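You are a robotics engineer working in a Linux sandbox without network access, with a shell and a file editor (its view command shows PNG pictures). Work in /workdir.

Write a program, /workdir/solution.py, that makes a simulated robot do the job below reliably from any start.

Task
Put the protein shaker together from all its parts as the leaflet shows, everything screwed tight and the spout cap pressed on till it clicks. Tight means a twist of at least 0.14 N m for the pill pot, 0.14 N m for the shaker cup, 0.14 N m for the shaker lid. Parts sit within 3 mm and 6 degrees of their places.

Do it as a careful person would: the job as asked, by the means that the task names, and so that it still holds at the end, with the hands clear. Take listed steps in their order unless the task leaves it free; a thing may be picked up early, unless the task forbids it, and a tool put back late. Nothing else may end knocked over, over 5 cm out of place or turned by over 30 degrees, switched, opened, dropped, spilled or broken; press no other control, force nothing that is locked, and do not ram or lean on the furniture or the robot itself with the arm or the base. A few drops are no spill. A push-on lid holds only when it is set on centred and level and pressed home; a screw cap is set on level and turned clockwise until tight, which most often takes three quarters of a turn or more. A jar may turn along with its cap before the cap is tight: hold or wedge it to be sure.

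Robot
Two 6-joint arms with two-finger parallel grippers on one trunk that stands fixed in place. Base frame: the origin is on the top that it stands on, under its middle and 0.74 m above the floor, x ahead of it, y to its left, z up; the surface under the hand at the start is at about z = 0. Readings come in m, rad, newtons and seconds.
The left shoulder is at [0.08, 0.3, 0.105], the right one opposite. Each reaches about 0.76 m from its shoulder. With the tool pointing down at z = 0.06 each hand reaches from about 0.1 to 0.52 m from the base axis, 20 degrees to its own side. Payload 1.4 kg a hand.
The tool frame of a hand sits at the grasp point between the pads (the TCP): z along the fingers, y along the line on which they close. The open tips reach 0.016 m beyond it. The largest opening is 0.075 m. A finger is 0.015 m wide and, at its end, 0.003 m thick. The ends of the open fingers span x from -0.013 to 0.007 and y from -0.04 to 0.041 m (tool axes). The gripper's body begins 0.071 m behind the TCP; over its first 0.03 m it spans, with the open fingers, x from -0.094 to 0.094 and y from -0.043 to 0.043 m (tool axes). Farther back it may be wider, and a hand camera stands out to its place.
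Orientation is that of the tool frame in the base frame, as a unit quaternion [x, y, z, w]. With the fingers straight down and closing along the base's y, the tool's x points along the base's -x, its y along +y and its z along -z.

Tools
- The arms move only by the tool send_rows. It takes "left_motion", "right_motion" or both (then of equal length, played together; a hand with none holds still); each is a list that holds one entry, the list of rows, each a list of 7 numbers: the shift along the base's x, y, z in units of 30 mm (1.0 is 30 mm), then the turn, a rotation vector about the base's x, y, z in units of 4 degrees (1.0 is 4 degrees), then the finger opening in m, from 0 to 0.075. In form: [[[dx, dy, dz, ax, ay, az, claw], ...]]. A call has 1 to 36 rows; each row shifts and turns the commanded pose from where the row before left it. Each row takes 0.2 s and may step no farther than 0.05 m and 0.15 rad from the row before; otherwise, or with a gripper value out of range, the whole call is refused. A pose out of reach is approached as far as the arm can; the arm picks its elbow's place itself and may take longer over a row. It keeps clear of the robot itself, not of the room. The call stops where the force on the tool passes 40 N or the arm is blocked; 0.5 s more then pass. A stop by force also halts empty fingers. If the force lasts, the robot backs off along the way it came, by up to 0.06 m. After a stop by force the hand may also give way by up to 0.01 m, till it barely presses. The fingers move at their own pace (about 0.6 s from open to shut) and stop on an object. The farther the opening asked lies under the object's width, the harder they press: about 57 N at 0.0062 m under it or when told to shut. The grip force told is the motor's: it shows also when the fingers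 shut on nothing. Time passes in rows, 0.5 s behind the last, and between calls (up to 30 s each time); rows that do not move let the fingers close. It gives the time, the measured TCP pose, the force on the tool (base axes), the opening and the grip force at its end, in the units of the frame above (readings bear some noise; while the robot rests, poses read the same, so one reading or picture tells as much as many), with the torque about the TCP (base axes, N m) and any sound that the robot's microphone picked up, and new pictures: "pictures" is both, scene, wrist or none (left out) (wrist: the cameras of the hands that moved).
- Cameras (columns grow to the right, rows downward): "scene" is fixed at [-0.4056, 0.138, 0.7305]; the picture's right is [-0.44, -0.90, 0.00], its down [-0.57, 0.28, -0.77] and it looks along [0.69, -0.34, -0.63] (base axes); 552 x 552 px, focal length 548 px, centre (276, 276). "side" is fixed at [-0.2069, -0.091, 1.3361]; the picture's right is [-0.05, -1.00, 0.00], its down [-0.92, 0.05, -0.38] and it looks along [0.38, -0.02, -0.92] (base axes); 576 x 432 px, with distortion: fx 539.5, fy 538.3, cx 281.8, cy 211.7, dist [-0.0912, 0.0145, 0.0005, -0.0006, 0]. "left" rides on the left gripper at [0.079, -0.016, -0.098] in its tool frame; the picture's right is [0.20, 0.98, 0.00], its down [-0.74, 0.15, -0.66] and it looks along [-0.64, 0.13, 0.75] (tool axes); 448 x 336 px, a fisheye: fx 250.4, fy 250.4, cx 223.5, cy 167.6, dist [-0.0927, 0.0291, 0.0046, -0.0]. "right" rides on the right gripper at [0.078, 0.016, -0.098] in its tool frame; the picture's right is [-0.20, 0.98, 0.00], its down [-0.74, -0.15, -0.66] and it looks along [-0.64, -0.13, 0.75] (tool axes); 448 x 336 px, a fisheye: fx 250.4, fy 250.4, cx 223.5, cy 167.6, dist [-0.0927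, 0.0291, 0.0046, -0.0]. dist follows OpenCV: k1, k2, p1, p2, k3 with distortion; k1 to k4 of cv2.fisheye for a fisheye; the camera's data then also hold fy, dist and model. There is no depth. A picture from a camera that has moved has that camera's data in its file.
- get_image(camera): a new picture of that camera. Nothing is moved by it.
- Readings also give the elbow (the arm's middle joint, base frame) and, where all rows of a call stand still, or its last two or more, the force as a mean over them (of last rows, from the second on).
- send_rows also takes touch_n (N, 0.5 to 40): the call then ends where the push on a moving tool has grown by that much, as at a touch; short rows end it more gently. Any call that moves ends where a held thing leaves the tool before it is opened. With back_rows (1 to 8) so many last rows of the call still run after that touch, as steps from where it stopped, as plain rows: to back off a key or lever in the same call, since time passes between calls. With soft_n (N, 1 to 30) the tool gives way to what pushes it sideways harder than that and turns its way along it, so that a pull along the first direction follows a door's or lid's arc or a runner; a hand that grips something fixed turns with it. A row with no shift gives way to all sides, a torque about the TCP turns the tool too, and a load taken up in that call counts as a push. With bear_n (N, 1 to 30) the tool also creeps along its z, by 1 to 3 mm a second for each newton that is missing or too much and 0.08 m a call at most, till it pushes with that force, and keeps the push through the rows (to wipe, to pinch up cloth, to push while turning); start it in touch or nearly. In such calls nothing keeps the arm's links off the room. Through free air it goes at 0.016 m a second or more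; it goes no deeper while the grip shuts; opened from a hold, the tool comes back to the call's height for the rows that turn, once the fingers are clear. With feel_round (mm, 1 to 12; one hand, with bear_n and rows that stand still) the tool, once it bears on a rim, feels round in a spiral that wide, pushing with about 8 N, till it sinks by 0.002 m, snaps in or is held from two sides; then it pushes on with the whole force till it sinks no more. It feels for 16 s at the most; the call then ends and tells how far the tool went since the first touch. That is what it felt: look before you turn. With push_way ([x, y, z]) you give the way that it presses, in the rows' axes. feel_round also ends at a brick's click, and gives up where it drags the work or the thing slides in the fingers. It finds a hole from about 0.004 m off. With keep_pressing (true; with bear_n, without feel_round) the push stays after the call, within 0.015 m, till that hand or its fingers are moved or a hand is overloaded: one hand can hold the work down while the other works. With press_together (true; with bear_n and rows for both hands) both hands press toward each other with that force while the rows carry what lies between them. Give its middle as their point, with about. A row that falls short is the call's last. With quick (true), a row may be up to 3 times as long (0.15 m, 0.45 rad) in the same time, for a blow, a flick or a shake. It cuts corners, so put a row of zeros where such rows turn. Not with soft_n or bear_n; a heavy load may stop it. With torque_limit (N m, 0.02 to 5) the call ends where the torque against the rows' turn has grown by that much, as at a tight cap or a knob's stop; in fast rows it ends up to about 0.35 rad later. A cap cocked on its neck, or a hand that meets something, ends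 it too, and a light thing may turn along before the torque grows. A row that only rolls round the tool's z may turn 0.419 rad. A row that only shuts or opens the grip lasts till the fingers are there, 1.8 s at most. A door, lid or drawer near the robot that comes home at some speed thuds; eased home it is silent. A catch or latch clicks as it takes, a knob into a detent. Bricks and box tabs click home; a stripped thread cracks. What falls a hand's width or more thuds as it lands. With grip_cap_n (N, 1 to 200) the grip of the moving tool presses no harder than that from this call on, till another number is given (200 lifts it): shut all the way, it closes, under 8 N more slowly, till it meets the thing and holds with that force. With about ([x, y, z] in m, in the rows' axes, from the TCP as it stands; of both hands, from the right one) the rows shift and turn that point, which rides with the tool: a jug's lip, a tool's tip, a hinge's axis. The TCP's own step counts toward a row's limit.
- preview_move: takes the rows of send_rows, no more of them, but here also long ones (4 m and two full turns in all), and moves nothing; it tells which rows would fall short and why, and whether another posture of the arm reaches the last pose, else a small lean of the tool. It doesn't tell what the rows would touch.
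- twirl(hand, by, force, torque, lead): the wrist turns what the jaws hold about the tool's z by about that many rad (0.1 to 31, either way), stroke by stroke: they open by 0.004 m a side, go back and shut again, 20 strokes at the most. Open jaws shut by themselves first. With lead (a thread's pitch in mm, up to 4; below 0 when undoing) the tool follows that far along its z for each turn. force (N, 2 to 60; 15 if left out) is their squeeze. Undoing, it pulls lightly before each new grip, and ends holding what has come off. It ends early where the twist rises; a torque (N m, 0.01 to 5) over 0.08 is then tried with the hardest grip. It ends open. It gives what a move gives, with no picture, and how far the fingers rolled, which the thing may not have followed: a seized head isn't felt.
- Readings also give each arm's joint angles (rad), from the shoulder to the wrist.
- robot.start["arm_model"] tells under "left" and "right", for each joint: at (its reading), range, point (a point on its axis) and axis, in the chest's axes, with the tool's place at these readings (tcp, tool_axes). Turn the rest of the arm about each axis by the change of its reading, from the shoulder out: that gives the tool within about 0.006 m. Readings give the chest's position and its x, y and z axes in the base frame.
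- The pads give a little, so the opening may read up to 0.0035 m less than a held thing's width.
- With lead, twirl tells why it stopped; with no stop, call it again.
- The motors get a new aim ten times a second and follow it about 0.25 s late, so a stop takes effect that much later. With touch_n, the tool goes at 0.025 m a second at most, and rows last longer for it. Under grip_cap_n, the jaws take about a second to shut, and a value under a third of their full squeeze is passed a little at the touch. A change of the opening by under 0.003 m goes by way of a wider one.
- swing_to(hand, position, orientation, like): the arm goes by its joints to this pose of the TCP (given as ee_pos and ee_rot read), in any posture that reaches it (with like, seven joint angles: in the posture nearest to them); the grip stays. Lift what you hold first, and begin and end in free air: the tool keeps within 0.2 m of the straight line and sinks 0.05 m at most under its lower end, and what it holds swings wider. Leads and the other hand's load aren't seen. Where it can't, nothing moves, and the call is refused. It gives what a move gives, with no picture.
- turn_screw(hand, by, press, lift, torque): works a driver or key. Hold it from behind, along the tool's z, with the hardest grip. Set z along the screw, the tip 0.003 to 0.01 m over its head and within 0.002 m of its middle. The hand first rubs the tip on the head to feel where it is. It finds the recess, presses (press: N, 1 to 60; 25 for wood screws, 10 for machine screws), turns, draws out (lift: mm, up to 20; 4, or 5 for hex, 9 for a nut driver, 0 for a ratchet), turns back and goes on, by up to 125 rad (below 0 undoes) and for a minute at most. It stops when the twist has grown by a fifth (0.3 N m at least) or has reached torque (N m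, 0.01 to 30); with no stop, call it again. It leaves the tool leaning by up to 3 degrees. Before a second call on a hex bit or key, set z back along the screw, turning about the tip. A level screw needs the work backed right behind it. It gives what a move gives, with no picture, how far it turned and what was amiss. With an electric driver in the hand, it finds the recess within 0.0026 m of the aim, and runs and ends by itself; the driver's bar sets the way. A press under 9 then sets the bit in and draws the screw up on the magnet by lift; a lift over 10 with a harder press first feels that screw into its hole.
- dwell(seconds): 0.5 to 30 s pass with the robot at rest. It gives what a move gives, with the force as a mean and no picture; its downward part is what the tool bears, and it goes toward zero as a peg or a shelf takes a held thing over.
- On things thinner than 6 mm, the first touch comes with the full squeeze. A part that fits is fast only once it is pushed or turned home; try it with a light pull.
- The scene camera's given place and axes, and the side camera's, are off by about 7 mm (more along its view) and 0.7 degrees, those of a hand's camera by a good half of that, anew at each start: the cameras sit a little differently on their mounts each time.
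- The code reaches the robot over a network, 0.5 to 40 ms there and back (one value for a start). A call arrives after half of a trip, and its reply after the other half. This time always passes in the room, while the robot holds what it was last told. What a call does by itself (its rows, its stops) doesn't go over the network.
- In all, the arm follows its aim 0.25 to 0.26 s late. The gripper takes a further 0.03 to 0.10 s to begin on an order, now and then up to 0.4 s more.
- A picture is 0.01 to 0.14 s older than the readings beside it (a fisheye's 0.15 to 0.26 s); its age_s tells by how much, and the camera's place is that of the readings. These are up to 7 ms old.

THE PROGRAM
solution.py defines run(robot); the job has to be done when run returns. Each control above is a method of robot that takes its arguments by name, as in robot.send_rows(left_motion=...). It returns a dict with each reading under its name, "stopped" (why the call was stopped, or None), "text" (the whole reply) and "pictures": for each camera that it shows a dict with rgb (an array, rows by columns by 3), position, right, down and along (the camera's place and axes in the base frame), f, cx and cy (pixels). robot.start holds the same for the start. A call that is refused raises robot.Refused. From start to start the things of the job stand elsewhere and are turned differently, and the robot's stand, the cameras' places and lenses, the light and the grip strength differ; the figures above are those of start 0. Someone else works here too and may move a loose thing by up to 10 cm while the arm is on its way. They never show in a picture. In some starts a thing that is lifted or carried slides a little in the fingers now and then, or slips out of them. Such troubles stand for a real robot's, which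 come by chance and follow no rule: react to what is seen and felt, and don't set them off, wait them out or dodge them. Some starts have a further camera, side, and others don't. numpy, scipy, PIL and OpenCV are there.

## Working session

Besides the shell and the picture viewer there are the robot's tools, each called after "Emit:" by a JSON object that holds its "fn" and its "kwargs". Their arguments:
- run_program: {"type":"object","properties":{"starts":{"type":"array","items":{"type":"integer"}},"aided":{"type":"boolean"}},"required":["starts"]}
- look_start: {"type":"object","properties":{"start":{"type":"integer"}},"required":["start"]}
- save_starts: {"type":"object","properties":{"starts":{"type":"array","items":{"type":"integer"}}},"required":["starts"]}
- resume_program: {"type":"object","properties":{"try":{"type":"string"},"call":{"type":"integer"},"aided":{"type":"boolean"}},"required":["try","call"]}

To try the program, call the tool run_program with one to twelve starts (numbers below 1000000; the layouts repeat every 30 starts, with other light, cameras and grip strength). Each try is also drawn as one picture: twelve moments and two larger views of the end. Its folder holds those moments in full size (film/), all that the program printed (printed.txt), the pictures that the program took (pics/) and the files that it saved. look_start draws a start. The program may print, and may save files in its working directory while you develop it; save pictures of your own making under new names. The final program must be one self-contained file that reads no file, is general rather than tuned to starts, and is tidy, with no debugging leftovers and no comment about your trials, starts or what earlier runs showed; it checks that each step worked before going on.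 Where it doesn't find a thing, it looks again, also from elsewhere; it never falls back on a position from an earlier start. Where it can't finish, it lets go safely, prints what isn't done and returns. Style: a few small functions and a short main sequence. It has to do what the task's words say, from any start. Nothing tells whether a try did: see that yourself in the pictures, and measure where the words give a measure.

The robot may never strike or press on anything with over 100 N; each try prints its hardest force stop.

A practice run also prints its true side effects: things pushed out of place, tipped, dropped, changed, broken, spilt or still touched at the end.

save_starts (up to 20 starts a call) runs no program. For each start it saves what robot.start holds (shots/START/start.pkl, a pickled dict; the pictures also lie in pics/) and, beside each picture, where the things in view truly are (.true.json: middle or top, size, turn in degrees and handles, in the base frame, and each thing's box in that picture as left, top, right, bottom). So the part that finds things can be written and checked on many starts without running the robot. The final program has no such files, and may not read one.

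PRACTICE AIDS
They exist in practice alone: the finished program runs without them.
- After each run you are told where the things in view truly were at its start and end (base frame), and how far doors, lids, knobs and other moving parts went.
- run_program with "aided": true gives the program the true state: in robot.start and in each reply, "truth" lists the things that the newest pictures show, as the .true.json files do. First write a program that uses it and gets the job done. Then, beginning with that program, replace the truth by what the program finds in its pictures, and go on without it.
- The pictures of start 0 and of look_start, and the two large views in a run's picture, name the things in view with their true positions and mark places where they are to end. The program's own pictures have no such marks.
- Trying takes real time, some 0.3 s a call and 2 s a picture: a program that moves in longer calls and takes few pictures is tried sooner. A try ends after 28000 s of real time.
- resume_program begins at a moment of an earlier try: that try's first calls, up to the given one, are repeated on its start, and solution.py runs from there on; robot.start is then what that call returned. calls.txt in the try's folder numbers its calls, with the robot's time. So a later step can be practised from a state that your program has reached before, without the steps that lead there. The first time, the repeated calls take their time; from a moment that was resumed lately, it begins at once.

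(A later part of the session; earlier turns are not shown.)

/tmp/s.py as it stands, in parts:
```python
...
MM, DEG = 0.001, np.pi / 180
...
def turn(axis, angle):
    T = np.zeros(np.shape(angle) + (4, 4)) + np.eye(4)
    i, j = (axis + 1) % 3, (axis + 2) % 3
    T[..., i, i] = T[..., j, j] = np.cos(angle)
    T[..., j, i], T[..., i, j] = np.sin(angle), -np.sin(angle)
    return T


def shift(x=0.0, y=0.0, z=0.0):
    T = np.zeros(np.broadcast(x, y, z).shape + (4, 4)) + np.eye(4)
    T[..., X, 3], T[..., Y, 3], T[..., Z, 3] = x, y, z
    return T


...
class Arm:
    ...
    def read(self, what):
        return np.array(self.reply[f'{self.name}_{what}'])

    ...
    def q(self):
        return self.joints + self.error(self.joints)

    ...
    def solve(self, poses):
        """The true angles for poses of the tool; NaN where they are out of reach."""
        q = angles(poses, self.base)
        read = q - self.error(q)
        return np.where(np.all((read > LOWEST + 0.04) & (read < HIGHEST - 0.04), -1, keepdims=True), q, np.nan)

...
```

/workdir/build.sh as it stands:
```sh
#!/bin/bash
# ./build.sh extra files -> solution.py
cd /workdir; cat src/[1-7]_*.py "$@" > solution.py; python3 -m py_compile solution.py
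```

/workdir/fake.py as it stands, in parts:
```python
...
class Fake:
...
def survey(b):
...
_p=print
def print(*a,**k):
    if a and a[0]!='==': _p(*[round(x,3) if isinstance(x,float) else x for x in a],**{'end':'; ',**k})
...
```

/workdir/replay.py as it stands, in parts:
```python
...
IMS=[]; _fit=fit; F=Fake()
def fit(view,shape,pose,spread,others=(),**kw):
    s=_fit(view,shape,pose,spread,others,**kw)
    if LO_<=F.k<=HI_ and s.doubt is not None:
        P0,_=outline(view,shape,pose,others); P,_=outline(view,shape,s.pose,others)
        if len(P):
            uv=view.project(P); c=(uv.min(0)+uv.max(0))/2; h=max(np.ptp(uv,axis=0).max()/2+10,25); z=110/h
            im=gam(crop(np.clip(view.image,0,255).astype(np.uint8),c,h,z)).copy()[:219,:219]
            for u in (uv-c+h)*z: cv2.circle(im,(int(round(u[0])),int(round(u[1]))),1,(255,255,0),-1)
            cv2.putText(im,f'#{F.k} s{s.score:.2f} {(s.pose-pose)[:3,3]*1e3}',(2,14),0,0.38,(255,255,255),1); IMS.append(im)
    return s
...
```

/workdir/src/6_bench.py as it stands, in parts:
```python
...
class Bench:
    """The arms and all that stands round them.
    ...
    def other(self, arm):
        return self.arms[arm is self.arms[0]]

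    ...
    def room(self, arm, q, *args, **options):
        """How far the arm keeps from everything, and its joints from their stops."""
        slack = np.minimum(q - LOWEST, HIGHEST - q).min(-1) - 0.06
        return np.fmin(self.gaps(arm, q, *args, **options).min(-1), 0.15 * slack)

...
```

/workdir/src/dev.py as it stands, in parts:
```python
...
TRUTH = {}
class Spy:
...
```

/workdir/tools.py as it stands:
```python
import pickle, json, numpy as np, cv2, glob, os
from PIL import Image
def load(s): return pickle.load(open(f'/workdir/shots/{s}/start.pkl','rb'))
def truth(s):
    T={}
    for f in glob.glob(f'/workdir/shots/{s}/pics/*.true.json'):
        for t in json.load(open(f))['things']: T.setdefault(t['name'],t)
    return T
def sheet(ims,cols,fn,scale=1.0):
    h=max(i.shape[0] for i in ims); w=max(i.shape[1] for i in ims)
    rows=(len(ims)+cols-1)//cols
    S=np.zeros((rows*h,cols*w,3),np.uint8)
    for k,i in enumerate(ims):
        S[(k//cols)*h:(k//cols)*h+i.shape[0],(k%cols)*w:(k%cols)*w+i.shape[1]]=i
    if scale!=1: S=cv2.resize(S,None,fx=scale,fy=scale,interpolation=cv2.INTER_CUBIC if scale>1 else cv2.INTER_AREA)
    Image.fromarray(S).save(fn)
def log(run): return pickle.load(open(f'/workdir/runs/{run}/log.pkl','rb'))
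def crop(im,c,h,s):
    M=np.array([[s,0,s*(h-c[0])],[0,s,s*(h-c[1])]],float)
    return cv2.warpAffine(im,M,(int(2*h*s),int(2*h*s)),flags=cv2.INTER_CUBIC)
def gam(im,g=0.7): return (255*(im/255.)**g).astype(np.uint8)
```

```bash
cd /workdir && python3 -c "
from tools import *
for n,t in truth(17).items(): print(n,t)
" | cut -c1-260; ls runs | tail -5; ls runs/$(ls runs | tail -1); grep -n "" runs/026*/printed.txt | grep -v " eye s" | sed -n 1,140p | cut -c1-200
```

```text
powder pot {'name': 'powder pot', 'centre': [0.256, 0.309, 0.025], 'size': [0.058, 0.058, 0.049], 'yaw': 6.0, 'tilt': 0, 'foot_top_z': [0.0, 0.049], 'box': [266, 171, 289, 195]}
powder scoop {'name': 'powder scoop', 'centre': [0.206, 0.152, 0.022], 'size': [0.036, 0.036, 0.043], 'yaw': 54.0, 'tilt': 0, 'foot_top_z': [0.0, 0.043], 'box': [235, 225, 250, 241]}
pill divider {'name': 'pill divider', 'centre': [0.467, 0.242, 0.012], 'size': [0.039, 0.034, 0.024], 'yaw': 100.0, 'tilt': 0, 'foot_top_z': [0.0, 0.025], 'box': [341, 222, 354, 237]}
carry loop {'name': 'carry loop', 'centre': [0.148, 0.015, 0.004], 'size': [0.085, 0.059, 0.008], 'yaw': 165.0, 'tilt': 0, 'foot_top_z': [0.0, 0.008], 'box': [191, 266, 222, 291]}
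mixing grid {'name': 'mixing grid', 'centre': [0.433, 0.314, 0.01], 'size': [0.044, 0.043, 0.02], 'yaw': 85.0, 'tilt': 0, 'foot_top_z': [0.0, 0.02], 'box': [333, 196, 348, 204]}
pill pot {'name': 'pill pot', 'centre': [0.293, 0.515, 0.019], 'size': [0.058, 0.058, 0.038], 'yaw': 97.0, 'tilt': 0, 'foot_top_z': [0.0, 0.038], 'box': [301, 108, 323, 131]}
shaker cup {'name': 'shaker cup', 'centre': [0.391, 0.178, 0.081], 'size': [0.058, 0.058, 0.162], 'yaw': 142.0, 'tilt': 0, 'foot_top_z': [0.0, 0.162], 'box': [302, 221, 329, 255]}
shaker lid {'name': 'shaker lid', 'centre': [0.295, 0.13, 0.016], 'size': [0.058, 0.058, 0.032], 'yaw': -35.0, 'tilt': 0, 'foot_top_z': [0.0, 0.032], 'box': [262, 240, 284, 262]}
spout cap {'name': 'spout cap', 'centre': [0.345, 0.003, 0.01], 'size': [0.03, 0.03, 0.02], 'yaw': 88.0, 'tilt': 0, 'foot_top_z': [0.0, 0.02], 'box': [272, 297, 284, 309]}
pink day pod {'name': 'pink day pod', 'centre': [0.408, -0.295, 0.014], 'size': [0.032, 0.05, 0.028], 'yaw': -87.0, 'tilt': 0, 'foot_top_z': [0.0, 0.028], 'box': [255, 417, 279, 433]}
blue day pod {'name': 'blue day pod', 'centre': [0.408, -0.225, 0.014], 'size': [0.032, 0.05, 0.028], 'yaw': -84.0, 'tilt': 0, 'foot_top_z': [0.0, 0.028], 'box': [265, 390, 287, 407]}
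purple day pod {'name': 'purple day pod', 'centre': [0.326, -0.295, 0.014], 'size': [0.032, 0.05, 0.028], 'yaw': -92.0, 'tilt': 0, 'foot_top_z': [0.0, 0.028], 'box': [226, 407, 248, 428]}
orange day pod {'name': 'orange day pod', 'centre': [0.49, -0.26, 0.014], 'size': [0.032, 0.05, 0.028], 'yaw': -95.0, 'tilt': 0, 'foot_top_z': [0.0, 0.028], 'box': [294, 411, 316, 432]}
green day pod {'name': 'green day pod', 'centre': [0.326, -0.225, 0.014], 'size': [0.032, 0.05, 0.028], 'yaw': -93.0, 'tilt': 0, 'foot_top_z': [0.0, 0.028], 'box': [232, 379, 255, 399]}
yellow day pod {'name': 'yellow day pod', 'centre': [0.244, -0.295, 0.014], 'size': [0.032, 0.05, 0.028], 'yaw': -88.0, 'tilt': 0, 'foot_top_z': [0.0, 0.028], 'box': [192, 398, 216, 417]}
red day pod {'name': 'red day pod', 'centre': [0.244, -0.225, 0.014], 'size': [0.032, 0.05, 0.028], 'yaw': -86.0, 'tilt': 0, 'foot_top_z': [0.0, 0.028], 'box': [200, 370, 224, 388]}
023_start4
024_start17
024_start3
025_start17
026_start17
calls.txt
film
film.png
log.pkl
pics
printed.txt
solution.py
1:== scoop
2:watch [105.  42.] 0.23 worth 4.3 room 0.023 clear 0.036
5:   #53 l sd [0.4 0.4 0.4] [ 0.1  1.  61.6] lag [ 0.4 -0.3 -0.2] Fz -0.9 Tz -0.02 w 0.0107 true [ 0.  1. 60.] tilt 0 0 yaw -165.0 6.0
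8:   #61 l sd [0.3 0.4 0.4] [ 1.8  0.6 51.5] lag [ 0.9 -0.   0.4] Fz 0.2 Tz -0.02 w 0.0107 true [ 1.  0. 51.] tilt 0 0 yaw -164.0 6.0
11:   #68 l sd [0.3 0.4 0.4] [-0.  -0.1 48.3] lag [ 0.3 -0.1  0.1] Fz -0.1 Tz 0.0 w 0.0107 true [-1. -1. 47.] tilt 0 0 yaw -164.0 6.0
14:   #78 l sd [0.4 0.3 0.5] [-0.5 -0.1 39.4] lag [-0.2 -0.  -0.5] Fz 0.2 Tz -0.02 w 0.0107 true [-1. -1. 38.] tilt 0 0 yaw -164.0 6.0
15:   #83 l lowered [ 0.  0. 15.] lag [ 0.2  0.1 -0.8] Fz -0.2 Tz -0.03 w 0.0107 true [-1. -1. 13.] tilt 0 0 yaw -164.0 6.0
17:   #87 l seated sd [1.6 0.9 3.8] [-0.8 -0.3  1.8] lag [ 1.9 -1.1 -2.9] Fz -1.2 Tz 0.0 w 0.0197 true [-1. -1.  0.] tilt 0 0 yaw -164.0 6.0
18:== pill pot
19:stroke 0.06 [ 78.3 -71.7] post -19.863722405043585
20:watch [90. 42.] 0.23 worth 3.0 room 0.031 clear 0.006
23:   #103 l sd [0.4 0.4 0.4] [ 0.2  1.1 24. ] lag [-0.1 -0.2  0. ] Fz -1.6 Tz -0.06 w 0.0568 true [ 0.  1. 24.] tilt 0 0 yaw 55.0 6.0
26:   #109 l sd [0.4 0.4 0.5] [ 0.4 -0.6 16.5] lag [ 0.1 -0.2 -0.6] Fz 0.0 Tz 0.0 w 0.0568 true [ 0. -1. 16.] tilt 0 0 yaw 55.0 6.0
29:   #114 l sd [0.4 0.4 0.5] [-0.4 -0.7 10.7] lag [-0.2 -0.1 -0.5] Fz -0.1 Tz -0.02 w 0.0568 true [ 0. -1. 11.] tilt 0 0 yaw 55.0 6.0
32:   #120 l sd [0.4 0.4 0.6] [ 0.2  0.4 10. ] lag [-0.   0.2 -0.5] Fz 0.6 Tz 0.01 w 0.0568 true [ 0.  0. 12.] tilt 0 0 yaw 55.0 6.0
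35:   #124 l sd [0.4 0.4 0.5] [ 0.2 -1.   6.3] lag [ 0.1 -0.1  0.3] Fz 1.1 Tz 0.03 w 0.0568 true [0. 0. 6.] tilt 0 0 yaw 55.0 6.0
36:   #125 l lowered [0.  0.  4.5] lag [ 0.1 -0.1  0.3] Fz 0.5 Tz -0.02 w 0.0568 true [0. 0. 6.] tilt 0 0 yaw 55.0 6.0
37:   #127 l stroke [0. 0. 0.] lag [0.7 3.1 2.5] Fz 9.2 Tz 0.07 w 0.0568 true [-1.  0.  4.] tilt 0 0 yaw -19.0 0.0
38:   #133 l stroke [0. 0. 0.] lag [-2.5  4.1  3.3] Fz 13.3 Tz 0.02 w 0.0563 true [0. 0. 3.] tilt 1 0 yaw -169.0 -5.0
39:   #139 l stroke [0. 0. 0.] lag [-2.2  4.9  3.4] Fz 13.9 Tz 0.02 w 0.057 true [0. 0. 1.] tilt 0 0 yaw 41.0 -7.0
40:   #144 l stroke [0. 0. 0.] lag [-6.6  1.3  3. ] Fz 13.0 Tz 0.04 w 0.0566 true [0. 0. 1.] tilt 0 0 yaw -63.0 -9.0
41:== pill pot
42:aloft 0.005729576802735371 [300. 150.  95.] 62.434856651094506 [83.2  3.2]
43:site 0.23781442493467267 [210. 120.]
44:   #155 l stroke [0. 0. 0.] lag [-1.2 -0.9  0.3] Fz -2.5 Tz 0.04 w 0.0566 true [0. 0. 1.] tilt 0 0 yaw -32.0 59.0
45:   #160 TEXT stopped in row 13 (left hand): the torque grew by the amount asked; the commanded pose is now the measured one
46:STOP the left arm stopped: stopped in row 13 (left hand): the torque grew by the amount asked; the commanded pose is now the measured one left 500.00000000000006 40.53665310370647
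47:   #160 l stop [0. 0. 0.] lag [0. 0. 0.] Fz 1.1 Tz -0.04 w 0.0566 true [0. 0. 0.] tilt 1 1 yaw 7.0 137.0
48:== divider
49:watch [75. 55.] 0.23 worth 4.3 room 0.027 clear 0.022
52:   #186 l sd [0.4 0.4 0.4] [-0.4 -0.1 40.1] lag [-0.  -0.2 -0.4] Fz 0.9 Tz 0.03 w 0.0102 true [-1.6 -0.6 41.5] tilt 0 0 yaw 119.0 -81.0
54:   #194 l sd [1.5 1.1 1.9] [-0.5 -0.  33.5] lag [-0.6 -0.2 -0.4] Fz 0.3 Tz -0.05 w 0.0102 true [-1.6  0.4 34.5] tilt 1 0 yaw 119.0 -81.0
56:   #202 l sd [1.5 1.  1.9] [-0.9  0.1 28.9] lag [ 0.2  0.4 -0.2] Fz 0.0 Tz -0.02 w 0.0102 true [-1.6  0.4 29.5] tilt 1 0 yaw 119.0 -81.0
59:   #210 l sd [0.4 0.4 0.4] [ 0.1 -0.3 28.5] lag [-0.1  0.3  0.3] Fz 0.8 Tz 0.03 w 0.0102 true [-0.6 -0.6 29.5] tilt 1 0 yaw 119.0 -81.0
62:   #222 l sd [0.4 0.4 0.5] [-0.4  0.6 22.9] lag [0.2 0.  0.1] Fz 0.5 Tz -0.02 w 0.0102 true [-0.6 -0.6 22.5] tilt 0 0 yaw 119.0 -81.0
63:   #225 l lowered [0. 0. 0.] lag [0.1 0.2 0.1] Fz 0.8 Tz -0.03 w 0.0102 true [0.4 0.4 1.5] tilt 0 0 yaw 119.0 -81.0
65:   #229 l seated sd [1.9 1.4 3.3] [ 1.4 -0.3 -1.3] lag [ 1.3 -1.3  0.6] Fz -1.6 Tz -0.02 w 0.0202 true [0.4 0.4 1.5] tilt 0 0 yaw 119.0 -81.0
66:== cup
67:stroke 0.05 [  0.7 -99.3] post -19.428146037152214
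68:watch [60. 55.] 0.19 worth 5.3 room 0.028 clear 0.112
70:   #245 l sd [2.  2.6 0.7] [-0.4  3.4 24.5] lag [-0.1  0.  -0. ] Fz -1.1 Tz 0.03 w 0.0571 true [-1.  0. 25.] tilt 0 0 yaw 108.0 -81.0
73:   #253 l sd [0.7 0.7 0.4] [-0.9 -2.1 17.1] lag [-0.1 -0.1 -0. ] Fz 0.2 Tz 0.0 w 0.0571 true [-1. -3. 18.] tilt 0 0 yaw 107.0 -81.0
75:   #257 l sd [2.  2.5 0.5] [ 2.9  3.5 12.8] lag [-0.1  0.2  0.6] Fz -0.1 Tz 0.02 w 0.0571 true [ 0. -1. 14.] tilt 0 0 yaw 108.0 -81.0
78:   #265 l sd [0.6 0.7 0.4] [-3.5 -3.3 11.3] lag [ 0.5  0.5 -0. ] Fz 1.2 Tz 0.0 w 0.0571 true [-3. -4. 13.] tilt 0 0 yaw 107.0 -81.0
80:   #273 l sd [2.  2.5 0.5] [ 4.8  4.2 13.3] lag [ 0.5  0.6 -0.5] Fz -2.5 Tz 0.05 w 0.0571 true [ 1. -1. 14.] tilt 0 0 yaw 108.0 -81.0
83:   #279 l sd [0.6 0.7 0.4] [-3.8 -3.4 11.3] lag [0.2 0.5 0.3] Fz -2.2 Tz -0.01 w 0.0571 true [-4. -5. 13.] tilt 0 0 yaw 107.0 -81.0
86:   #292 l sd [0.7 0.7 0.5] [0.1 0.6 5.7] lag [ 0.7 -0.7  0.1] Fz 2.9 Tz -0.02 w 0.0571 true [ 1. -1.  6.] tilt 0 0 yaw 107.0 -81.0
87:   #293 l lowered [0.  0.  4.5] lag [ 0.5 -0.5 -0.5] Fz 3.4 Tz -0.01 w 0.0571 true [ 1. -1.  6.] tilt 0 0 yaw 107.0 -81.0
88:   #295 l stroke [0. 0. 0.] lag [  5.7 -11.7   5.2] Fz 7.8 Tz 0.01 w 0.0571 true [ 0. -1.  5.] tilt 0 0 yaw 58.0 -83.0
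89:   #300 l stroke [0. 0. 0.] lag [  8.5 -11.3   5.4] Fz 10.4 Tz 0.03 w 0.0565 true [-4. -1.  4.] tilt 2 2 yaw -44.0 -103.0
90:   #305 l stroke [0. 0. 0.] lag [  9.1 -11.6   6.2] Fz 8.2 Tz 0.07 w 0.0573 true [-1. -2.  4.] tilt 1 1 yaw -143.0 -110.0
91:   #310 l stroke [0. 0. 0.] lag [  4.5 -11.9   5.2] Fz 12.3 Tz 0.04 w 0.0566 true [0. 0. 3.] tilt 0 0 yaw 117.0 -121.0
92:   #315 l stroke [0. 0. 0.] lag [  4.1 -14.1   6.8] Fz 8.2 Tz 0.08 w 0.0571 true [-1.  0.  2.] tilt 0 0 yaw 18.0 -123.0
93:   #320 l stroke [0. 0. 0.] lag [ 12.4 -14.5   8.2] Fz 10.3 Tz 0.08 w 0.057 true [-1. -1.  2.] tilt 1 1 yaw -11.0 -124.0
94:== cup
95:aloft 0.0361013714745042 [270.  60.  60.] 60.25950681372784 [-23.3 -73.3]
96:site 0.19741786140131298 [210. 120.]
97:   #330 l stroke [0. 0. 0.] lag [-0.5 -0.8  0.6] Fz -5.1 Tz 0.03 w 0.057 true [ 0. -1.  0.] tilt 1 1 yaw -144.0 -13.0
98:   #335 l stroke [0. 0. 0.] lag [ 0.6 -1.1  0. ] Fz -3.9 Tz 0.06 w 0.057 true [ 0. -1.  0.] tilt 1 1 yaw -95.0 36.0
99:   #340 TEXT stopped in row 12 (left hand): the torque grew by the amount asked; the commanded pose is now the measured one
100:STOP the left arm stopped: stopped in row 12 (left hand): the torque grew by the amount asked; the commanded pose is now the measured one left 465.0 32.27976506717595
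101:   #340 l stop [0. 0. 0.] lag [0. 0. 0.] Fz 1.3 Tz -0.04 w 0.057 true [0. 0. 0.] tilt 1 1 yaw -47.0 84.0
102:== carry loop
103:   #358 SLID [-2.1 -2.9  0.4] [ 0. -0. -0.] lean 0.4 score 0.39
104:watch [75. 55.] 0.23 worth 4.3 room 0.046 clear 0.017
107:   #368 l sd [0.5 0.5 0.3] [ 0.1 -0.8 32.5] lag [-0.8 -0.3 -0.3] Fz 1.2 Tz -0.01 w 0.0566 true [ 0.6 -1.1 33. ] tilt 0 0 yaw 166.0 -27.0
110:   #372 l sd [0.5 0.5 0.3] [-0.7 -0.4 25. ] lag [-0.   0.  -0.1] Fz -2.2 Tz 0.0 w 0.0566 true [-1.4 -0.1 26. ] tilt 0 0 yaw 166.0 -27.0
113:   #376 l sd [0.5 0.5 0.3] [ 0.2  0.7 21.3] lag [0.4 0.6 0. ] Fz 2.3 Tz 0.03 w 0.0566 true [ 0.6  0.9 22. ] tilt 0 0 yaw 166.0 -27.0
116:   #383 l sd [0.5 0.5 0.3] [ 2.1 -1.2 21. ] lag [ 0.3 -0.2  0.3] Fz -1.8 Tz 0.04 w 0.0566 true [ 0.6 -0.1 22. ] tilt 0 0 yaw 166.0 -27.0
119:   #391 l sd [0.5 0.5 0.3] [ 1.6 -0.6 21.7] lag [ 0.5 -0.7  0.6] Fz -2.5 Tz -0.02 w 0.0566 true [-0.4  1.9 23. ] tilt 0 0 yaw 166.0 -27.0
122:   #399 l sd [0.5 0.5 0.3] [-2.6  2.1 21. ] lag [ 0.4  0.7 -0.8] Fz 1.6 Tz 0.04 w 0.0566 true [-2.4  2.9 21. ] tilt 0 0 yaw 166.0 -27.0
125:   #409 l sd [0.6 0.5 0.3] [ 1.1 -0.7 11.2] lag [ 0.3 -0.4 -1.3] Fz 1.4 Tz 0.02 w 0.0566 true [ 0.6 -0.1 12. ] tilt 0 0 yaw 166.0 -27.0
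126:   #414 l lowered [0. 0. 0.] lag [-0.2 -0.   1.7] Fz 1.7 Tz 0.03 w 0.0566 true [ 0.6 -0.1  1. ] tilt 1 0 yaw 166.0 -27.0
129:   #418 l seated sd [0.5 0.4 0.3] [ 1.1 -0.6  1. ] lag [-0.7  1.7  0.4] Fz -1.6 Tz -0.02 w 0.0667 true [ 0.6 -0.1  1. ] tilt 0 0 yaw 166.0 -27.0
130:== mixing grid
131:watch [75. 55.] 0.23 worth 4.3 room 0.049 clear 0.017
134:   #436 l sd [0.5 0.4 0.3] [ 0.9 -1.6 24.7] lag [ 0.7 -1.7  1.6] Fz -3.0 Tz -0.01 w 0.0106 true [ 1.  -1.  25.6] tilt 0 0 yaw 40.0 -27.0
137:   #444 l sd [0.5 0.4 0.3] [-0.1  0.1 15.6] lag [ 0.9 -0.  -0.1] Fz -0.7 Tz 0.01 w 0.0106 true [ 0.   0.  16.6] tilt 0 0 yaw 40.0 -27.0
140:   #451 l sd [0.5 0.4 0.3] [ 0.3  0.  12. ] lag [ 0.  -0.2  0.3] Fz -0.8 Tz -0.02 w 0.0106 true [ 1.   0.  12.6] tilt 0 0 yaw 40.0 -27.0
142:   #460 l sd [1.8 1.3 1. ] [ 0.2 -0.3  4.3] lag [ 0.5  0.2 -1.2] Fz 2.1 Tz 0.01 w 0.0106 true [1.  0.  4.6] tilt 0 0 yaw 40.0 -27.0
143:   #464 l lowered [0. 0. 0.] lag [ 0.1 -0.4 -0.1] Fz 2.4 Tz -0.01 w 0.0106 true [1.  0.  1.6] tilt 0 0 yaw 40.0 -27.0
146:   #468 l seated sd [0.5 0.4 0.4] [-0.3  0.2  1.3] lag [ 1.5 -1.8  0.9] Fz -1.8 Tz -0.02 w 0.0195 true [0.  0.  1.6] tilt 0 0 yaw 40.0 -27.0
147:== lid
148:stroke 0.044 [-13.3 -83.3] post 71.27551748106704
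149:watch [90. 55.] 0.19 worth 4.5 room 0.026 clear 0.025
152:   #482 l sd [0.5 0.6 0.3] [ 2.3 -1.3 35.1] lag [-0.1 -0.3 -0.4] Fz -1.3 Tz -0.02 w 0.0214 true [ 1. -1. 36.] tilt 0 0 yaw 22.0 -27.0
155:   #490 l sd [0.5 0.5 0.3] [-0.1  0.6 26.4] lag [ 0.8 -0.3 -1.2] Fz -2.4 Tz 0.0 w 0.0214 true [ 0.  1. 27.] tilt 0 0 yaw 22.0 -27.0
158:   #497 l sd [0.5 0.5 0.3] [-0.3 -0.5 23. ] lag [-0.   0.3 -0. ] Fz 1.7 Tz 0.01 w 0.0214 true [-1.  0. 24.] tilt 0 0 yaw 22.0 -27.0
161:   #504 l sd [0.4 0.5 0.3] [ 0.7  1.  14.9] lag [ 0.   0.2 -0.4] Fz 1.2 Tz -0.02 w 0.0214 true [ 0.  1. 16.] tilt 0 0 yaw 22.0 -27.0
162:   #506 l lowered [0.  0.  4.5] lag [-0.   0.3  0.1] Fz -0.3 Tz -0.01 w 0.0213 true [0. 1. 6.] tilt 0 0 yaw 22.0 -27.0
163:   #512 l stroke [0. 0. 0.] lag [ 5.2 -6.4  6.2] Fz 3.7 Tz 0.03 w 0.0213 true [0. 0. 6.] tilt 0 0 yaw -12.0 -28.0
164:   #517 l stroke [0. 0. 0.] lag [ 4.4 -6.3  6.1] Fz 3.8 Tz 0.09 w 0.0218 true [0. 0. 5.] tilt 0 0 yaw -81.0 -27.0
165:   #522 l stroke [0. 0. 0.] lag [ 4.6 -6.   5.6] Fz 2.5 Tz 0.07 w 0.0214 true [0. 0. 5.] tilt 0 0 yaw -151.0 -28.0
166:   #527 l stroke [0. 0. 0.] lag [ 4. -6.  5.] Fz 1.0 Tz 0.07 w 0.0213 true [0. 0. 4.] tilt 0 0 yaw 140.0 -28.0
167:   #532 l stroke [0. 0. 0.] lag [ 4.1 -5.9  5.2] Fz 4.5 Tz 0.11 w 0.0218 true [0. 0. 4.] tilt 0 0 yaw 71.0 -28.0
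168:   #537 l stroke [0. 0. 0.] lag [ 3.9 -5.3  5. ] Fz 1.9 Tz 0.06 w 0.0216 true [1. 0. 3.] tilt 0 0 yaw 1.0 -28.0
169:   #542 l stroke [0. 0. 0.] lag [ 3.2 -4.   4.7] Fz -0.3 Tz 0.05 w 0.0213 true [0. 1. 3.] tilt 0 0 yaw -68.0 -28.0
170:   #547 l stroke [0. 0. 0.] lag [ 3.3 -5.3  4.5] Fz -0.2 Tz 0.12 w 0.0218 true [0. 0. 2.] tilt 0 0 yaw -137.0 -28.0
171:   #552 TEXT stopped in row 8 (left hand): the torque grew by the amount asked; the commanded pose is now the measured one
172:STOP the left arm stopped: stopped in row 8 (left hand): the torque grew by the amount asked; the commanded pose is now the measured one left 274.9999999999999 20.297226734219453
173:   #552 l stop [0. 0. 0.] lag [0. 0. 0.] Fz -0.4 Tz -0.16 w 0.0218 true [1. 1. 2.] tilt 1 1 yaw -157.0 -28.0
176:   #558 l seated sd [0.6 0.4 0.6] [-1.  -0.1  0.3] lag [-0.8  0.  -0.5] Fz -2.1 Tz -0.03 w 0.0357 true [0. 0. 2.] tilt 0 0 yaw -157.0 -28.0
177:== spout cap
178:watch [75. 55.] 0.23 worth 4.3 room 0.042 clear 0.018
181:   #576 l sd [0.5 0.5 0.3] [ 4.8 -0.6 31. ] lag [0.6 1.  0.4] Fz 2.3 Tz 0.02 w 0.0285 true [ 4.  0. 31.] tilt 1 0 yaw 148.0 -157.0
184:   #581 l sd [0.4 0.4 0.3] [-0.3  0.8 25.1] lag [-0.1 -0.3 -0.3] Fz 2.2 Tz 0.01 w 0.0285 true [ 0.  1. 25.] tilt 1 0 yaw 147.0 -157.0
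187:   #588 l sd [0.4 0.4 0.3] [ 0.4  0.2 19.6] lag [ 0.5 -0.2  0.2] Fz 0.6 Tz -0.01 w 0.0285 true [ 0.  0. 20.] tilt 1 0 yaw 147.0 -157.0
190:   #599 l sd [0.5 0.4 0.3] [-0.2 -0.5 13.4] lag [ 0.2 -0.2  0.3] Fz 1.7 Tz -0.03 w 0.0285 true [ 0.  0. 14.] tilt 1 0 yaw 147.0 -157.0
191:   #605 l lowered [0. 0. 4.] lag [ 0.6 -0.5  0.9] Fz -0.8 Tz -0.03 w 0.0285 true [ 0. -1.  5.] tilt 1 0 yaw 147.0 -157.0
194:   #608 l sd [0.5 0.4 0.3] [-0.4  0.6  2.5] lag [ 12.1 -10.8  12.3] Fz 9.6 Tz 0.05 w 0.0285 true [-1.  0.  3.] tilt 1 0 yaw 148.0 -157.0
195:   #609 TEXT heard: snap
198:   #611 l sd [0.5 0.5 0.4] [-1.1  1.2  2.4] lag [ 22.3 -21.1  18.6] Fz 10.4 Tz 0.02 w 0.0285 true [0. 0. 2.] tilt 1 1 yaw 148.0 -157.0
200:   #614 l sd [1.9 4.8 0.6] [1.3 7.6 1.7] lag [ 33.2 -32.7  23.9] Fz 17.2 Tz 0.07 w 0.0285 true [0. 0. 3.] tilt 0 0 yaw 148.0 -157.0
202:   #617 l sd [1.9 5.  2.7] [ 2.9  7.3 -3.8] lag [ 44.7 -44.8  29.6] Fz 27.3 Tz 0.05 w 0.0285 true [0. 0. 3.] tilt 1 1 yaw 148.0 -157.0
205:   #622 l seated sd [0.4 0.4 0.4] [-0.3  0.2  2.6] lag [ 2.1 -1.5  0.8] Fz -2.3 Tz 0.04 w 0.0445 true [0. 0. 2.] tilt 0 0 yaw 148.0 -157.0
206:calls 625 cpu 72
```

```bash
cd /workdir && sed -n '66,87p;102,129p' runs/026*/printed.txt | cut -c1-150; python3 replay.py 026_start17 380 392 old/sol_026.py | tail -3 | cut -c1-200
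```

```text
== cup
stroke 0.05 [  0.7 -99.3] post -19.428146037152214
watch [60. 55.] 0.19 worth 5.3 room 0.028 clear 0.112
        r eye s 0.43 0.37 [-0.2  3.7 24.5]
   #245 l sd [2.  2.6 0.7] [-0.4  3.4 24.5] lag [-0.1  0.  -0. ] Fz -1.1 Tz 0.03 w 0.0571 true [-1.  0. 25.] tilt 0 0 yaw 108.0 -81.0
        l eye s 0.46 0.59 [-2.3 -1.7 16.8]
        r eye s 0.43 0.40 [ 1.8  1.2 17.7]
   #253 l sd [0.7 0.7 0.4] [-0.9 -2.1 17.1] lag [-0.1 -0.1 -0. ] Fz 0.2 Tz 0.0 w 0.0571 true [-1. -3. 18.] tilt 0 0 yaw 107.0 -81.0
        r eye s 0.40 0.39 [ 3.2  3.9 12.8]
   #257 l sd [2.  2.5 0.5] [ 2.9  3.5 12.8] lag [-0.1  0.2  0.6] Fz -0.1 Tz 0.02 w 0.0571 true [ 0. -1. 14.] tilt 0 0 yaw 108.0 -81.0
        l eye s 0.31 0.57 [-3.1 -3.8 10. ]
        r eye s 0.42 0.34 [-0.6  0.3 11.9]
   #265 l sd [0.6 0.7 0.4] [-3.5 -3.3 11.3] lag [ 0.5  0.5 -0. ] Fz 1.2 Tz 0.0 w 0.0571 true [-3. -4. 13.] tilt 0 0 yaw 107.0 -81.0
        r eye s 0.41 0.40 [ 5.2  4.7 13.3]
   #273 l sd [2.  2.5 0.5] [ 4.8  4.2 13.3] lag [ 0.5  0.6 -0.5] Fz -2.5 Tz 0.05 w 0.0571 true [ 1. -1. 14.] tilt 0 0 yaw 108.0 -81.0
        l eye s 0.37 0.56 [-4.9 -3.1 10.3]
        r eye s 0.43 0.37 [-1.1 -0.3 11.9]
   #279 l sd [0.6 0.7 0.4] [-3.8 -3.4 11.3] lag [0.2 0.5 0.3] Fz -2.2 Tz -0.01 w 0.0571 true [-4. -5. 13.] tilt 0 0 yaw 107.0 -81.0
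        l eye s 0.50 0.59 [-3.6  1.9 -3.2]
        r eye s 0.38 0.44 [2.8 3.8 6.1]
   #292 l sd [0.7 0.7 0.5] [0.1 0.6 5.7] lag [ 0.7 -0.7  0.1] Fz 2.9 Tz -0.02 w 0.0571 true [ 1. -1.  6.] tilt 0 0 yaw 107.0 -81.0
   #293 l lowered [0.  0.  4.5] lag [ 0.5 -0.5 -0.5] Fz 3.4 Tz -0.01 w 0.0571 true [ 1. -1.  6.] tilt 0 0 yaw 107.0 -81.0
== carry loop
   #358 SLID [-2.1 -2.9  0.4] [ 0. -0. -0.] lean 0.4 score 0.39
watch [75. 55.] 0.23 worth 4.3 room 0.046 clear 0.017
        l eye s 0.42 0.35 [ 0.  -0.7 32.7]
        r eye s 0.38 0.37 [ 0.8  1.3 32.2]
   #368 l sd [0.5 0.5 0.3] [ 0.1 -0.8 32.5] lag [-0.8 -0.3 -0.3] Fz 1.2 Tz -0.01 w 0.0566 true [ 0.6 -1.1 33. ] tilt 0 0 yaw 166.0 -27.0
        l eye s 0.51 0.32 [-1.2  0.  25.8]
        r eye s 0.41 0.35 [-3.7 -4.2 22.6]
   #372 l sd [0.5 0.5 0.3] [-0.7 -0.4 25. ] lag [-0.   0.  -0.1] Fz -2.2 Tz 0.0 w 0.0566 true [-1.4 -0.1 26. ] tilt 0 0 yaw 166.0 -27.0
        l eye s 0.55 0.31 [-0.6  1.3 22. ]
        r eye s 0.46 0.37 [-2.3 -2.5 19.6]
   #376 l sd [0.5 0.5 0.3] [ 0.2  0.7 21.3] lag [0.4 0.6 0. ] Fz 2.3 Tz 0.03 w 0.0566 true [ 0.6  0.9 22. ] tilt 0 0 yaw 166.0 -27.0
        l eye s 0.52 0.31 [ 0.   0.5 22.1]
        r eye s 0.40 0.35 [-0.3 -6.9 20.2]
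   #383 l sd [0.5 0.5 0.3] [ 2.1 -1.2 21. ] lag [ 0.3 -0.2  0.3] Fz -1.8 Tz 0.04 w 0.0566 true [ 0.6 -0.1 22. ] tilt 0 0 yaw 166.0 -27.0
        l eye s 0.55 0.33 [-1.   1.5 22.9]
        r eye s 0.41 0.36 [ 0.5 -4.1 21.2]
   #391 l sd [0.5 0.5 0.3] [ 1.6 -0.6 21.7] lag [ 0.5 -0.7  0.6] Fz -2.5 Tz -0.02 w 0.0566 true [-0.4  1.9 23. ] tilt 0 0 yaw 166.0 -27.0
        l eye s 0.56 0.33 [-3.2  2.6 21.7]
        r eye s 0.45 0.37 [-5.  -1.9 19.5]
   #399 l sd [0.5 0.5 0.3] [-2.6  2.1 21. ] lag [ 0.4  0.7 -0.8] Fz 1.6 Tz 0.04 w 0.0566 true [-2.4  2.9 21. ] tilt 0 0 yaw 166.0 -27.0
        l eye s 0.40 0.26 [-0.5  0.5 11.9]
        r eye s 0.43 0.35 [-0.1 -4.3 11.1]
   #409 l sd [0.6 0.5 0.3] [ 1.1 -0.7 11.2] lag [ 0.3 -0.4 -1.3] Fz 1.4 Tz 0.02 w 0.0566 true [ 0.6 -0.1 12. ] tilt 0 0 yaw 166.0 -27.0
   #414 l lowered [0. 0. 0.] lag [-0.2 -0.   1.7] Fz 1.7 Tz 0.03 w 0.0566 true [ 0.6 -0.1  1. ] tilt 1 0 yaw 166.0 -27.0
        l eye s 0.39 0.42 [ 0.4 -0.1  1.1]
        r eye s 0.33 0.36 [ 2.9 -0.6  1.7]
   #418 l seated sd [0.5 0.4 0.3] [ 1.1 -0.6  1. ] lag [-0.7  1.7  0.4] Fz -1.6 Tz -0.02 w 0.0667 true [ 0.6 -0.1  1. ] tilt 0 0 yaw 166.0 -27.0
TypeError: fit() takes from 4 to 5 positional arguments but 6 were given

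calls 1 cpu 2
```

View /workdir/v/a.png

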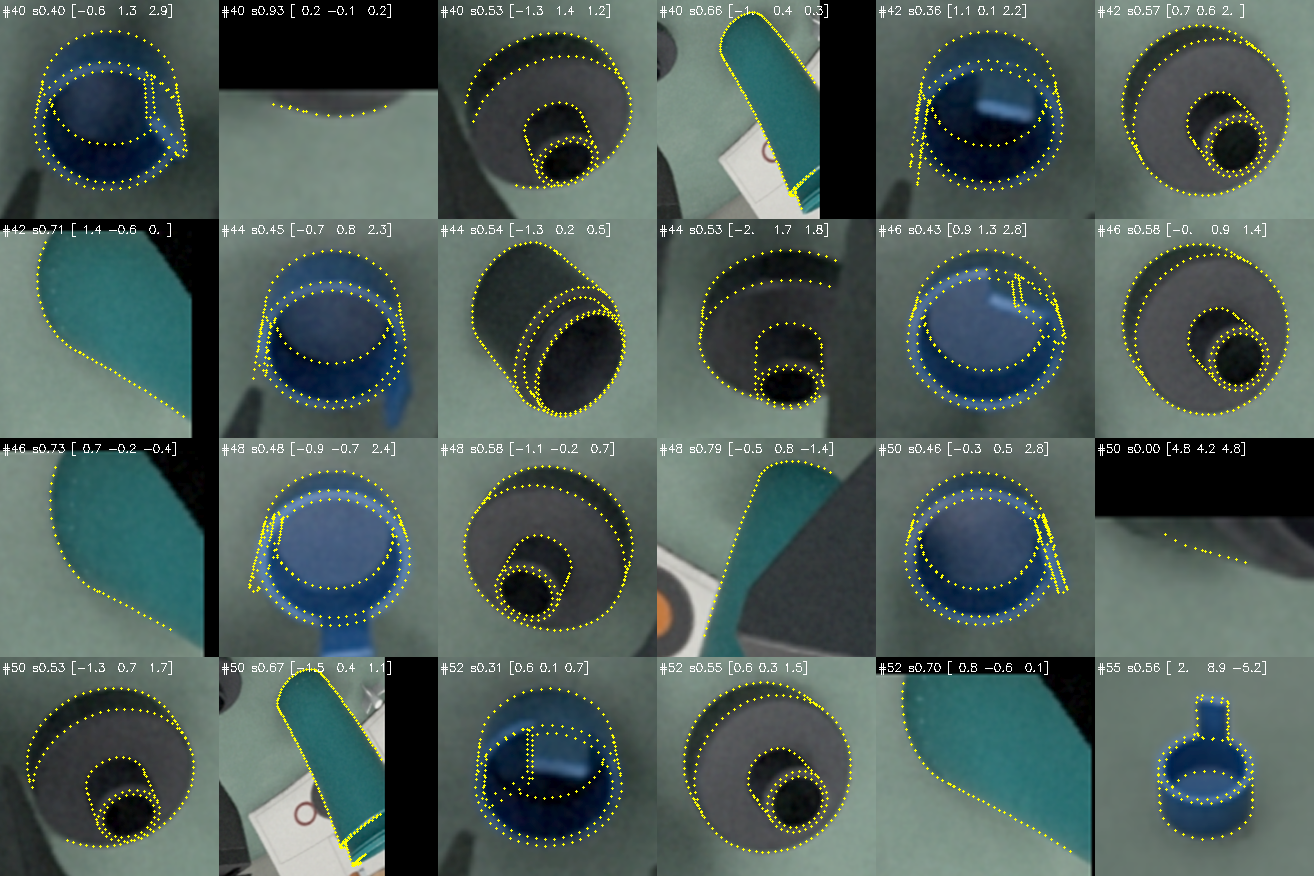

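```bash
cd /workdir && sed -i 's/def fit(view,shape,pose,spread,others=(),\*\*kw):/def fit(view,shape,pose,spread,others=(),*a,**kw):/; s/s=_fit(view,shape,pose,spread,others,\*\*kw)/s=_fit(view,shape,pose,spread,others,*a,**kw)/' replay.py && time python3 replay.py 026_start17 372 392 old/sol_026.py | tail -3 | cut -c1-200
```

```text
        l eye s 0.55 0.33 [-1.   1.5 22.9]
        r eye s 0.41 0.36 [ 0.5 -4.1 21.2]
   #391 l sd [0.5 0.5 0.3] [ 1.6 -0.6 21.7] lag [ 0.5 -0.7  0.6] Fz -2.5 Tz -0.02 w 0.0566 true [-0.4  1.9 23. ] tilt 0 0 yaw 166.0 -27.0
real	1m0.973s
user	1m0.912s
sys	0m0.541s
```

View /workdir/v/a.png

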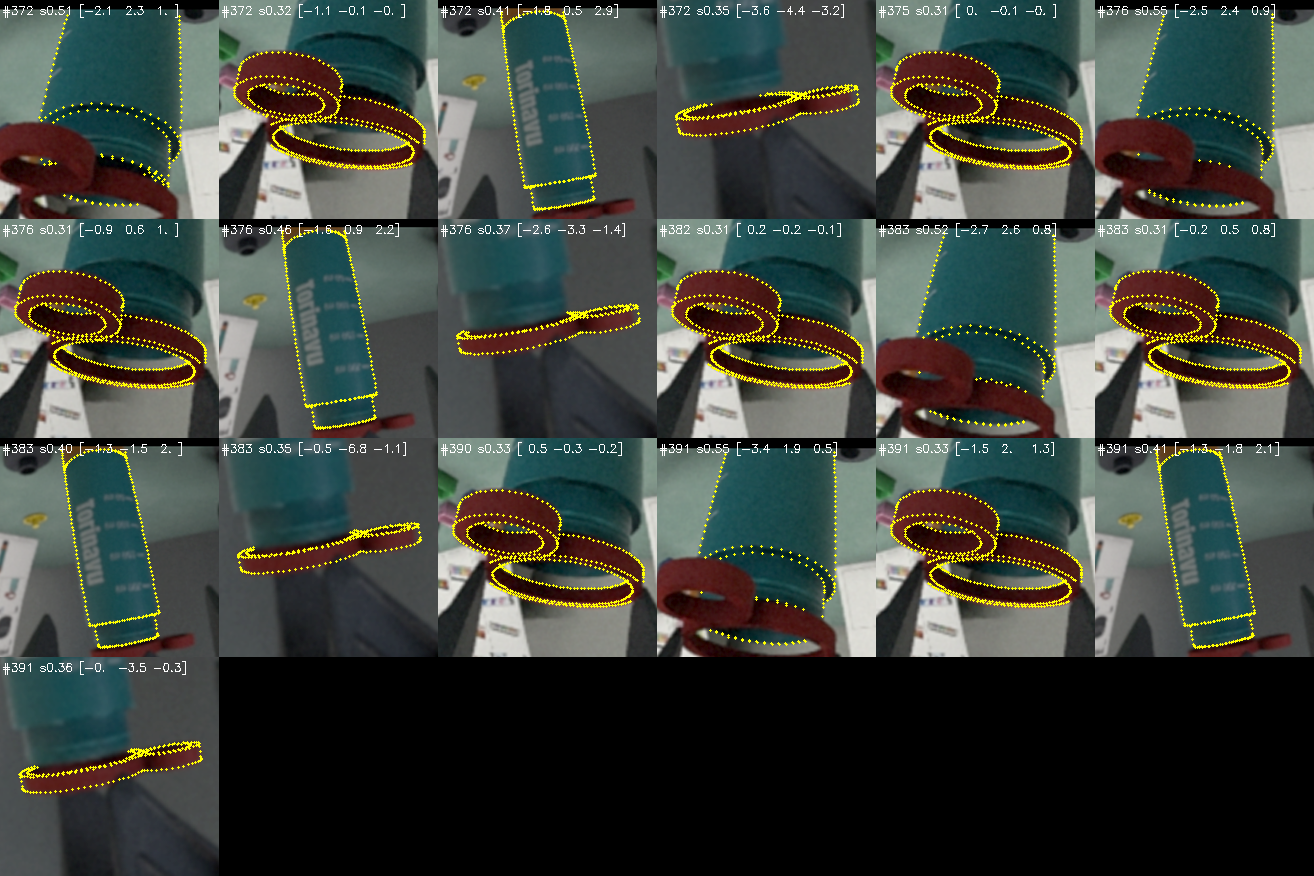

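```bash
cd /workdir
cat > ontable.py <<'E'
import sys
sys.argv=[sys.argv[0]]+sys.argv[1:]
ks=sys.argv[1:]; sys.argv=sys.argv[:1]
exec(open('fake.py').read())
np.set_printoptions(precision=0, suppress=True, linewidth=220)
def gr(z,sides,tilt): return turn(Z,sides)@shift(0.002*np.cos(tilt)-0.011*np.sin(tilt),0,z)@turn(Y,np.pi-tilt)
def best(b,helper,foot,holds,wz,wt):
    arm=b.other(helper); out=(-1,0,None)
    S=np.arange(-180,180,10)*DEG
    for z,t in holds:
        P=shift(*foot)@gr(z*MM,S,t*DEG); q=helper.solve(P); r=b.room(helper,q,0.066,floor=-0.002,other=arm.rest)
        for k in np.where(r>0.003)[0]:
            for t2 in wt:
                W=shift(*foot)@gr(wz*MM,S,t2*DEG); q2=arm.solve(W)
                if np.isnan(q2).all(): continue
                r2=b.room(arm,q2,0.066,floor=-0.002,other=q[k])
                m=np.min([np.roll(r2,j) for j in (-1,0,1,2)],0); j=m.argmax(); v=min(m[j],r[k]+0.004)
                if v>out[0]: out=(v,(r2>0.002).sum()*10,(helper.name[0],z,t,round(S[k]/DEG),t2,round(S[j]/DEG)))
    return out
for k in ks:
    TRUTH.clear(); b=Bench(Spy(Fake(int(k)))); survey(b); b.standing={}
    for name,holds,wz,wt in (('pill',[(38,-50),(43,58)],62,(-60,-50,50,60,70)),('cup',[(62,-61)],196,(-60,-45,-30,30,45,60,75))):
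        _p('start',k,name)
        for x in np.arange(0.18,0.43,0.06):
            row=[]
            for y in np.arange(-0.12,0.13,0.06):
                v=max((best(b,h,[x,y,0],holds,wz,wt) for h in b.arms),key=lambda o:o[0]); row.append(f'{v[0]*1e3:3.0f} {v[1]:3d} '+(' '.join(map(str,v[2])) if v[0]>0 else '').ljust(24))
            _p(f'{x:.2f}','|'.join(row))
E
./build.sh src/dev.py; time python3 ontable.py 3 0
```

```text
start 3 pill
0.18   3  40 r 38 -50 -160 -50 40    |  3  60 l 38 -50 40 60 40       |  3  40 l 38 -50 40 60 60       |  3  40 l 38 -50 50 60 70       |  3  40 l 38 -50 160 -50 -30    
0.24   3  80 r 38 -50 -90 60 -100    |  3  80 r 38 -50 -50 60 -40     |  3  80 l 38 -50 40 60 30       |  3  80 l 38 -50 50 60 40       |  3  80 l 38 -50 90 60 100      
0.30   3  80 r 38 -50 -40 60 -30     |  3  80 l 38 -50 60 60 50       |  3  80 l 38 -50 40 60 50       |  3  80 r 38 -50 -60 60 -50     |  3  80 l 38 -50 40 60 30       
0.36   3  80 r 38 -50 -100 60 -110   |  3  80 l 38 -50 60 60 70       |  3  80 l 38 -50 60 60 70       |  3  80 r 38 -50 -60 60 -70     |  3  80 l 38 -50 100 60 110     
0.42   3  80 r 38 -50 -70 60 -80     |  3  80 r 38 -50 -70 60 -80     |  3  80 l 38 -50 80 60 90       |  3  80 l 38 -50 70 60 80       |  3  80 l 38 -50 70 60 80       
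start 3 cup
0.18  14 100 r 62 -61 -90 30 -70     | 14  90 l 62 -61 50 30 40       | 14  70 l 62 -61 50 45 60       | 14  90 r 62 -61 -50 30 -30     | 14 100 l 62 -61 90 30 80       
0.24  14 100 r 62 -61 -70 30 -50     | 14 110 l 62 -61 50 30 40       | 14 120 l 62 -61 70 30 60       | 14 110 r 62 -61 -50 30 -30     | 14 100 l 62 -61 70 30 60       
0.30  14  70 r 62 -61 -90 30 -60     | 14 120 l 62 -61 50 30 40       | 14 110 l 62 -61 50 30 40       | 14 120 r 62 -61 -50 30 -30     | 14  70 l 62 -61 90 30 70       
0.36  14  90 r 62 -61 -90 45 -70     | 14  90 r 62 -61 -60 30 -40     | 14 110 l 62 -61 70 30 60       | 14  90 l 62 -61 60 30 50       | 14  90 l 62 -61 90 45 80       
0.42  14  70 r 62 -61 -90 45 -60     | 14  90 r 62 -61 -80 45 -60     | 14  80 l 62 -61 80 30 60       | 14  90 l 62 -61 80 45 70       | 14  70 l 62 -61 90 45 70       
start 0 pill
0.18   3  40 r 38 -50 -160 -50 40    |  3  60 l 38 -50 40 60 40       |  3  40 l 38 -50 40 60 60       |  0   0 r 38 -50 -50 50 -20     |  2  40 l 38 -50 160 60 140     
0.24   3  80 r 38 -50 -90 60 -100    |  3  80 r 38 -50 -50 60 -40     |  3  80 r 38 -50 -40 60 -30     |  3  80 r 38 -50 -30 60 -40     |  0   0 r 38 -50 -50 50 -20     
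0.30   3  80 r 38 -50 -40 60 -30     |  3  80 r 38 -50 -70 60 -80     |  3  80 r 38 -50 -40 60 -50     |  3  60 r 38 -50 -60 60 -50     | -8   0                         
0.36   3  80 r 38 -50 -70 60 -80     |  3  80 r 38 -50 -50 60 -60     |  3  70 r 38 -50 -50 60 -50     |-10   0                         |-1000   0                         
0.42   3  50 r 38 -50 -80 60 -60     |  3  60 r 38 -50 -60 60 -40     |-16   0                         |-1000   0                         |-1000   0                         
start 0 cup
0.18  14 100 r 62 -61 -90 30 -70     | 14  90 l 62 -61 50 30 40       | 14  70 r 62 -61 -50 45 -50     | 14  90 r 62 -61 -50 30 -30     | 14  60 l 62 -61 160 60 130     
0.24  14 100 r 62 -61 -70 30 -50     | 14 120 r 62 -61 -80 30 -60     | 14 120 r 62 -61 -70 30 -50     | 14 110 r 62 -61 -50 30 -30     | 14 120 r 62 -61 -50 30 -30     
0.30  14  70 r 62 -61 -90 30 -60     | 14 110 r 62 -61 -80 30 -60     | 14 110 r 62 -61 -50 30 -30     | 14 120 r 62 -61 -50 30 -30     | -5  30                         
0.36  14  90 r 62 -61 -90 45 -70     | 14  90 r 62 -61 -60 30 -40     | 14 110 r 62 -61 -70 30 -50     | -6  30                         |-1000   0                         
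0.42  14  70 r 62 -61 -90 45 -60     | 14  90 r 62 -61 -80 45 -60     | -6  20                         |-1000   0                         |-1000   0                         
real	0m16.124s
user	0m15.459s
sys	0m0.621s
```

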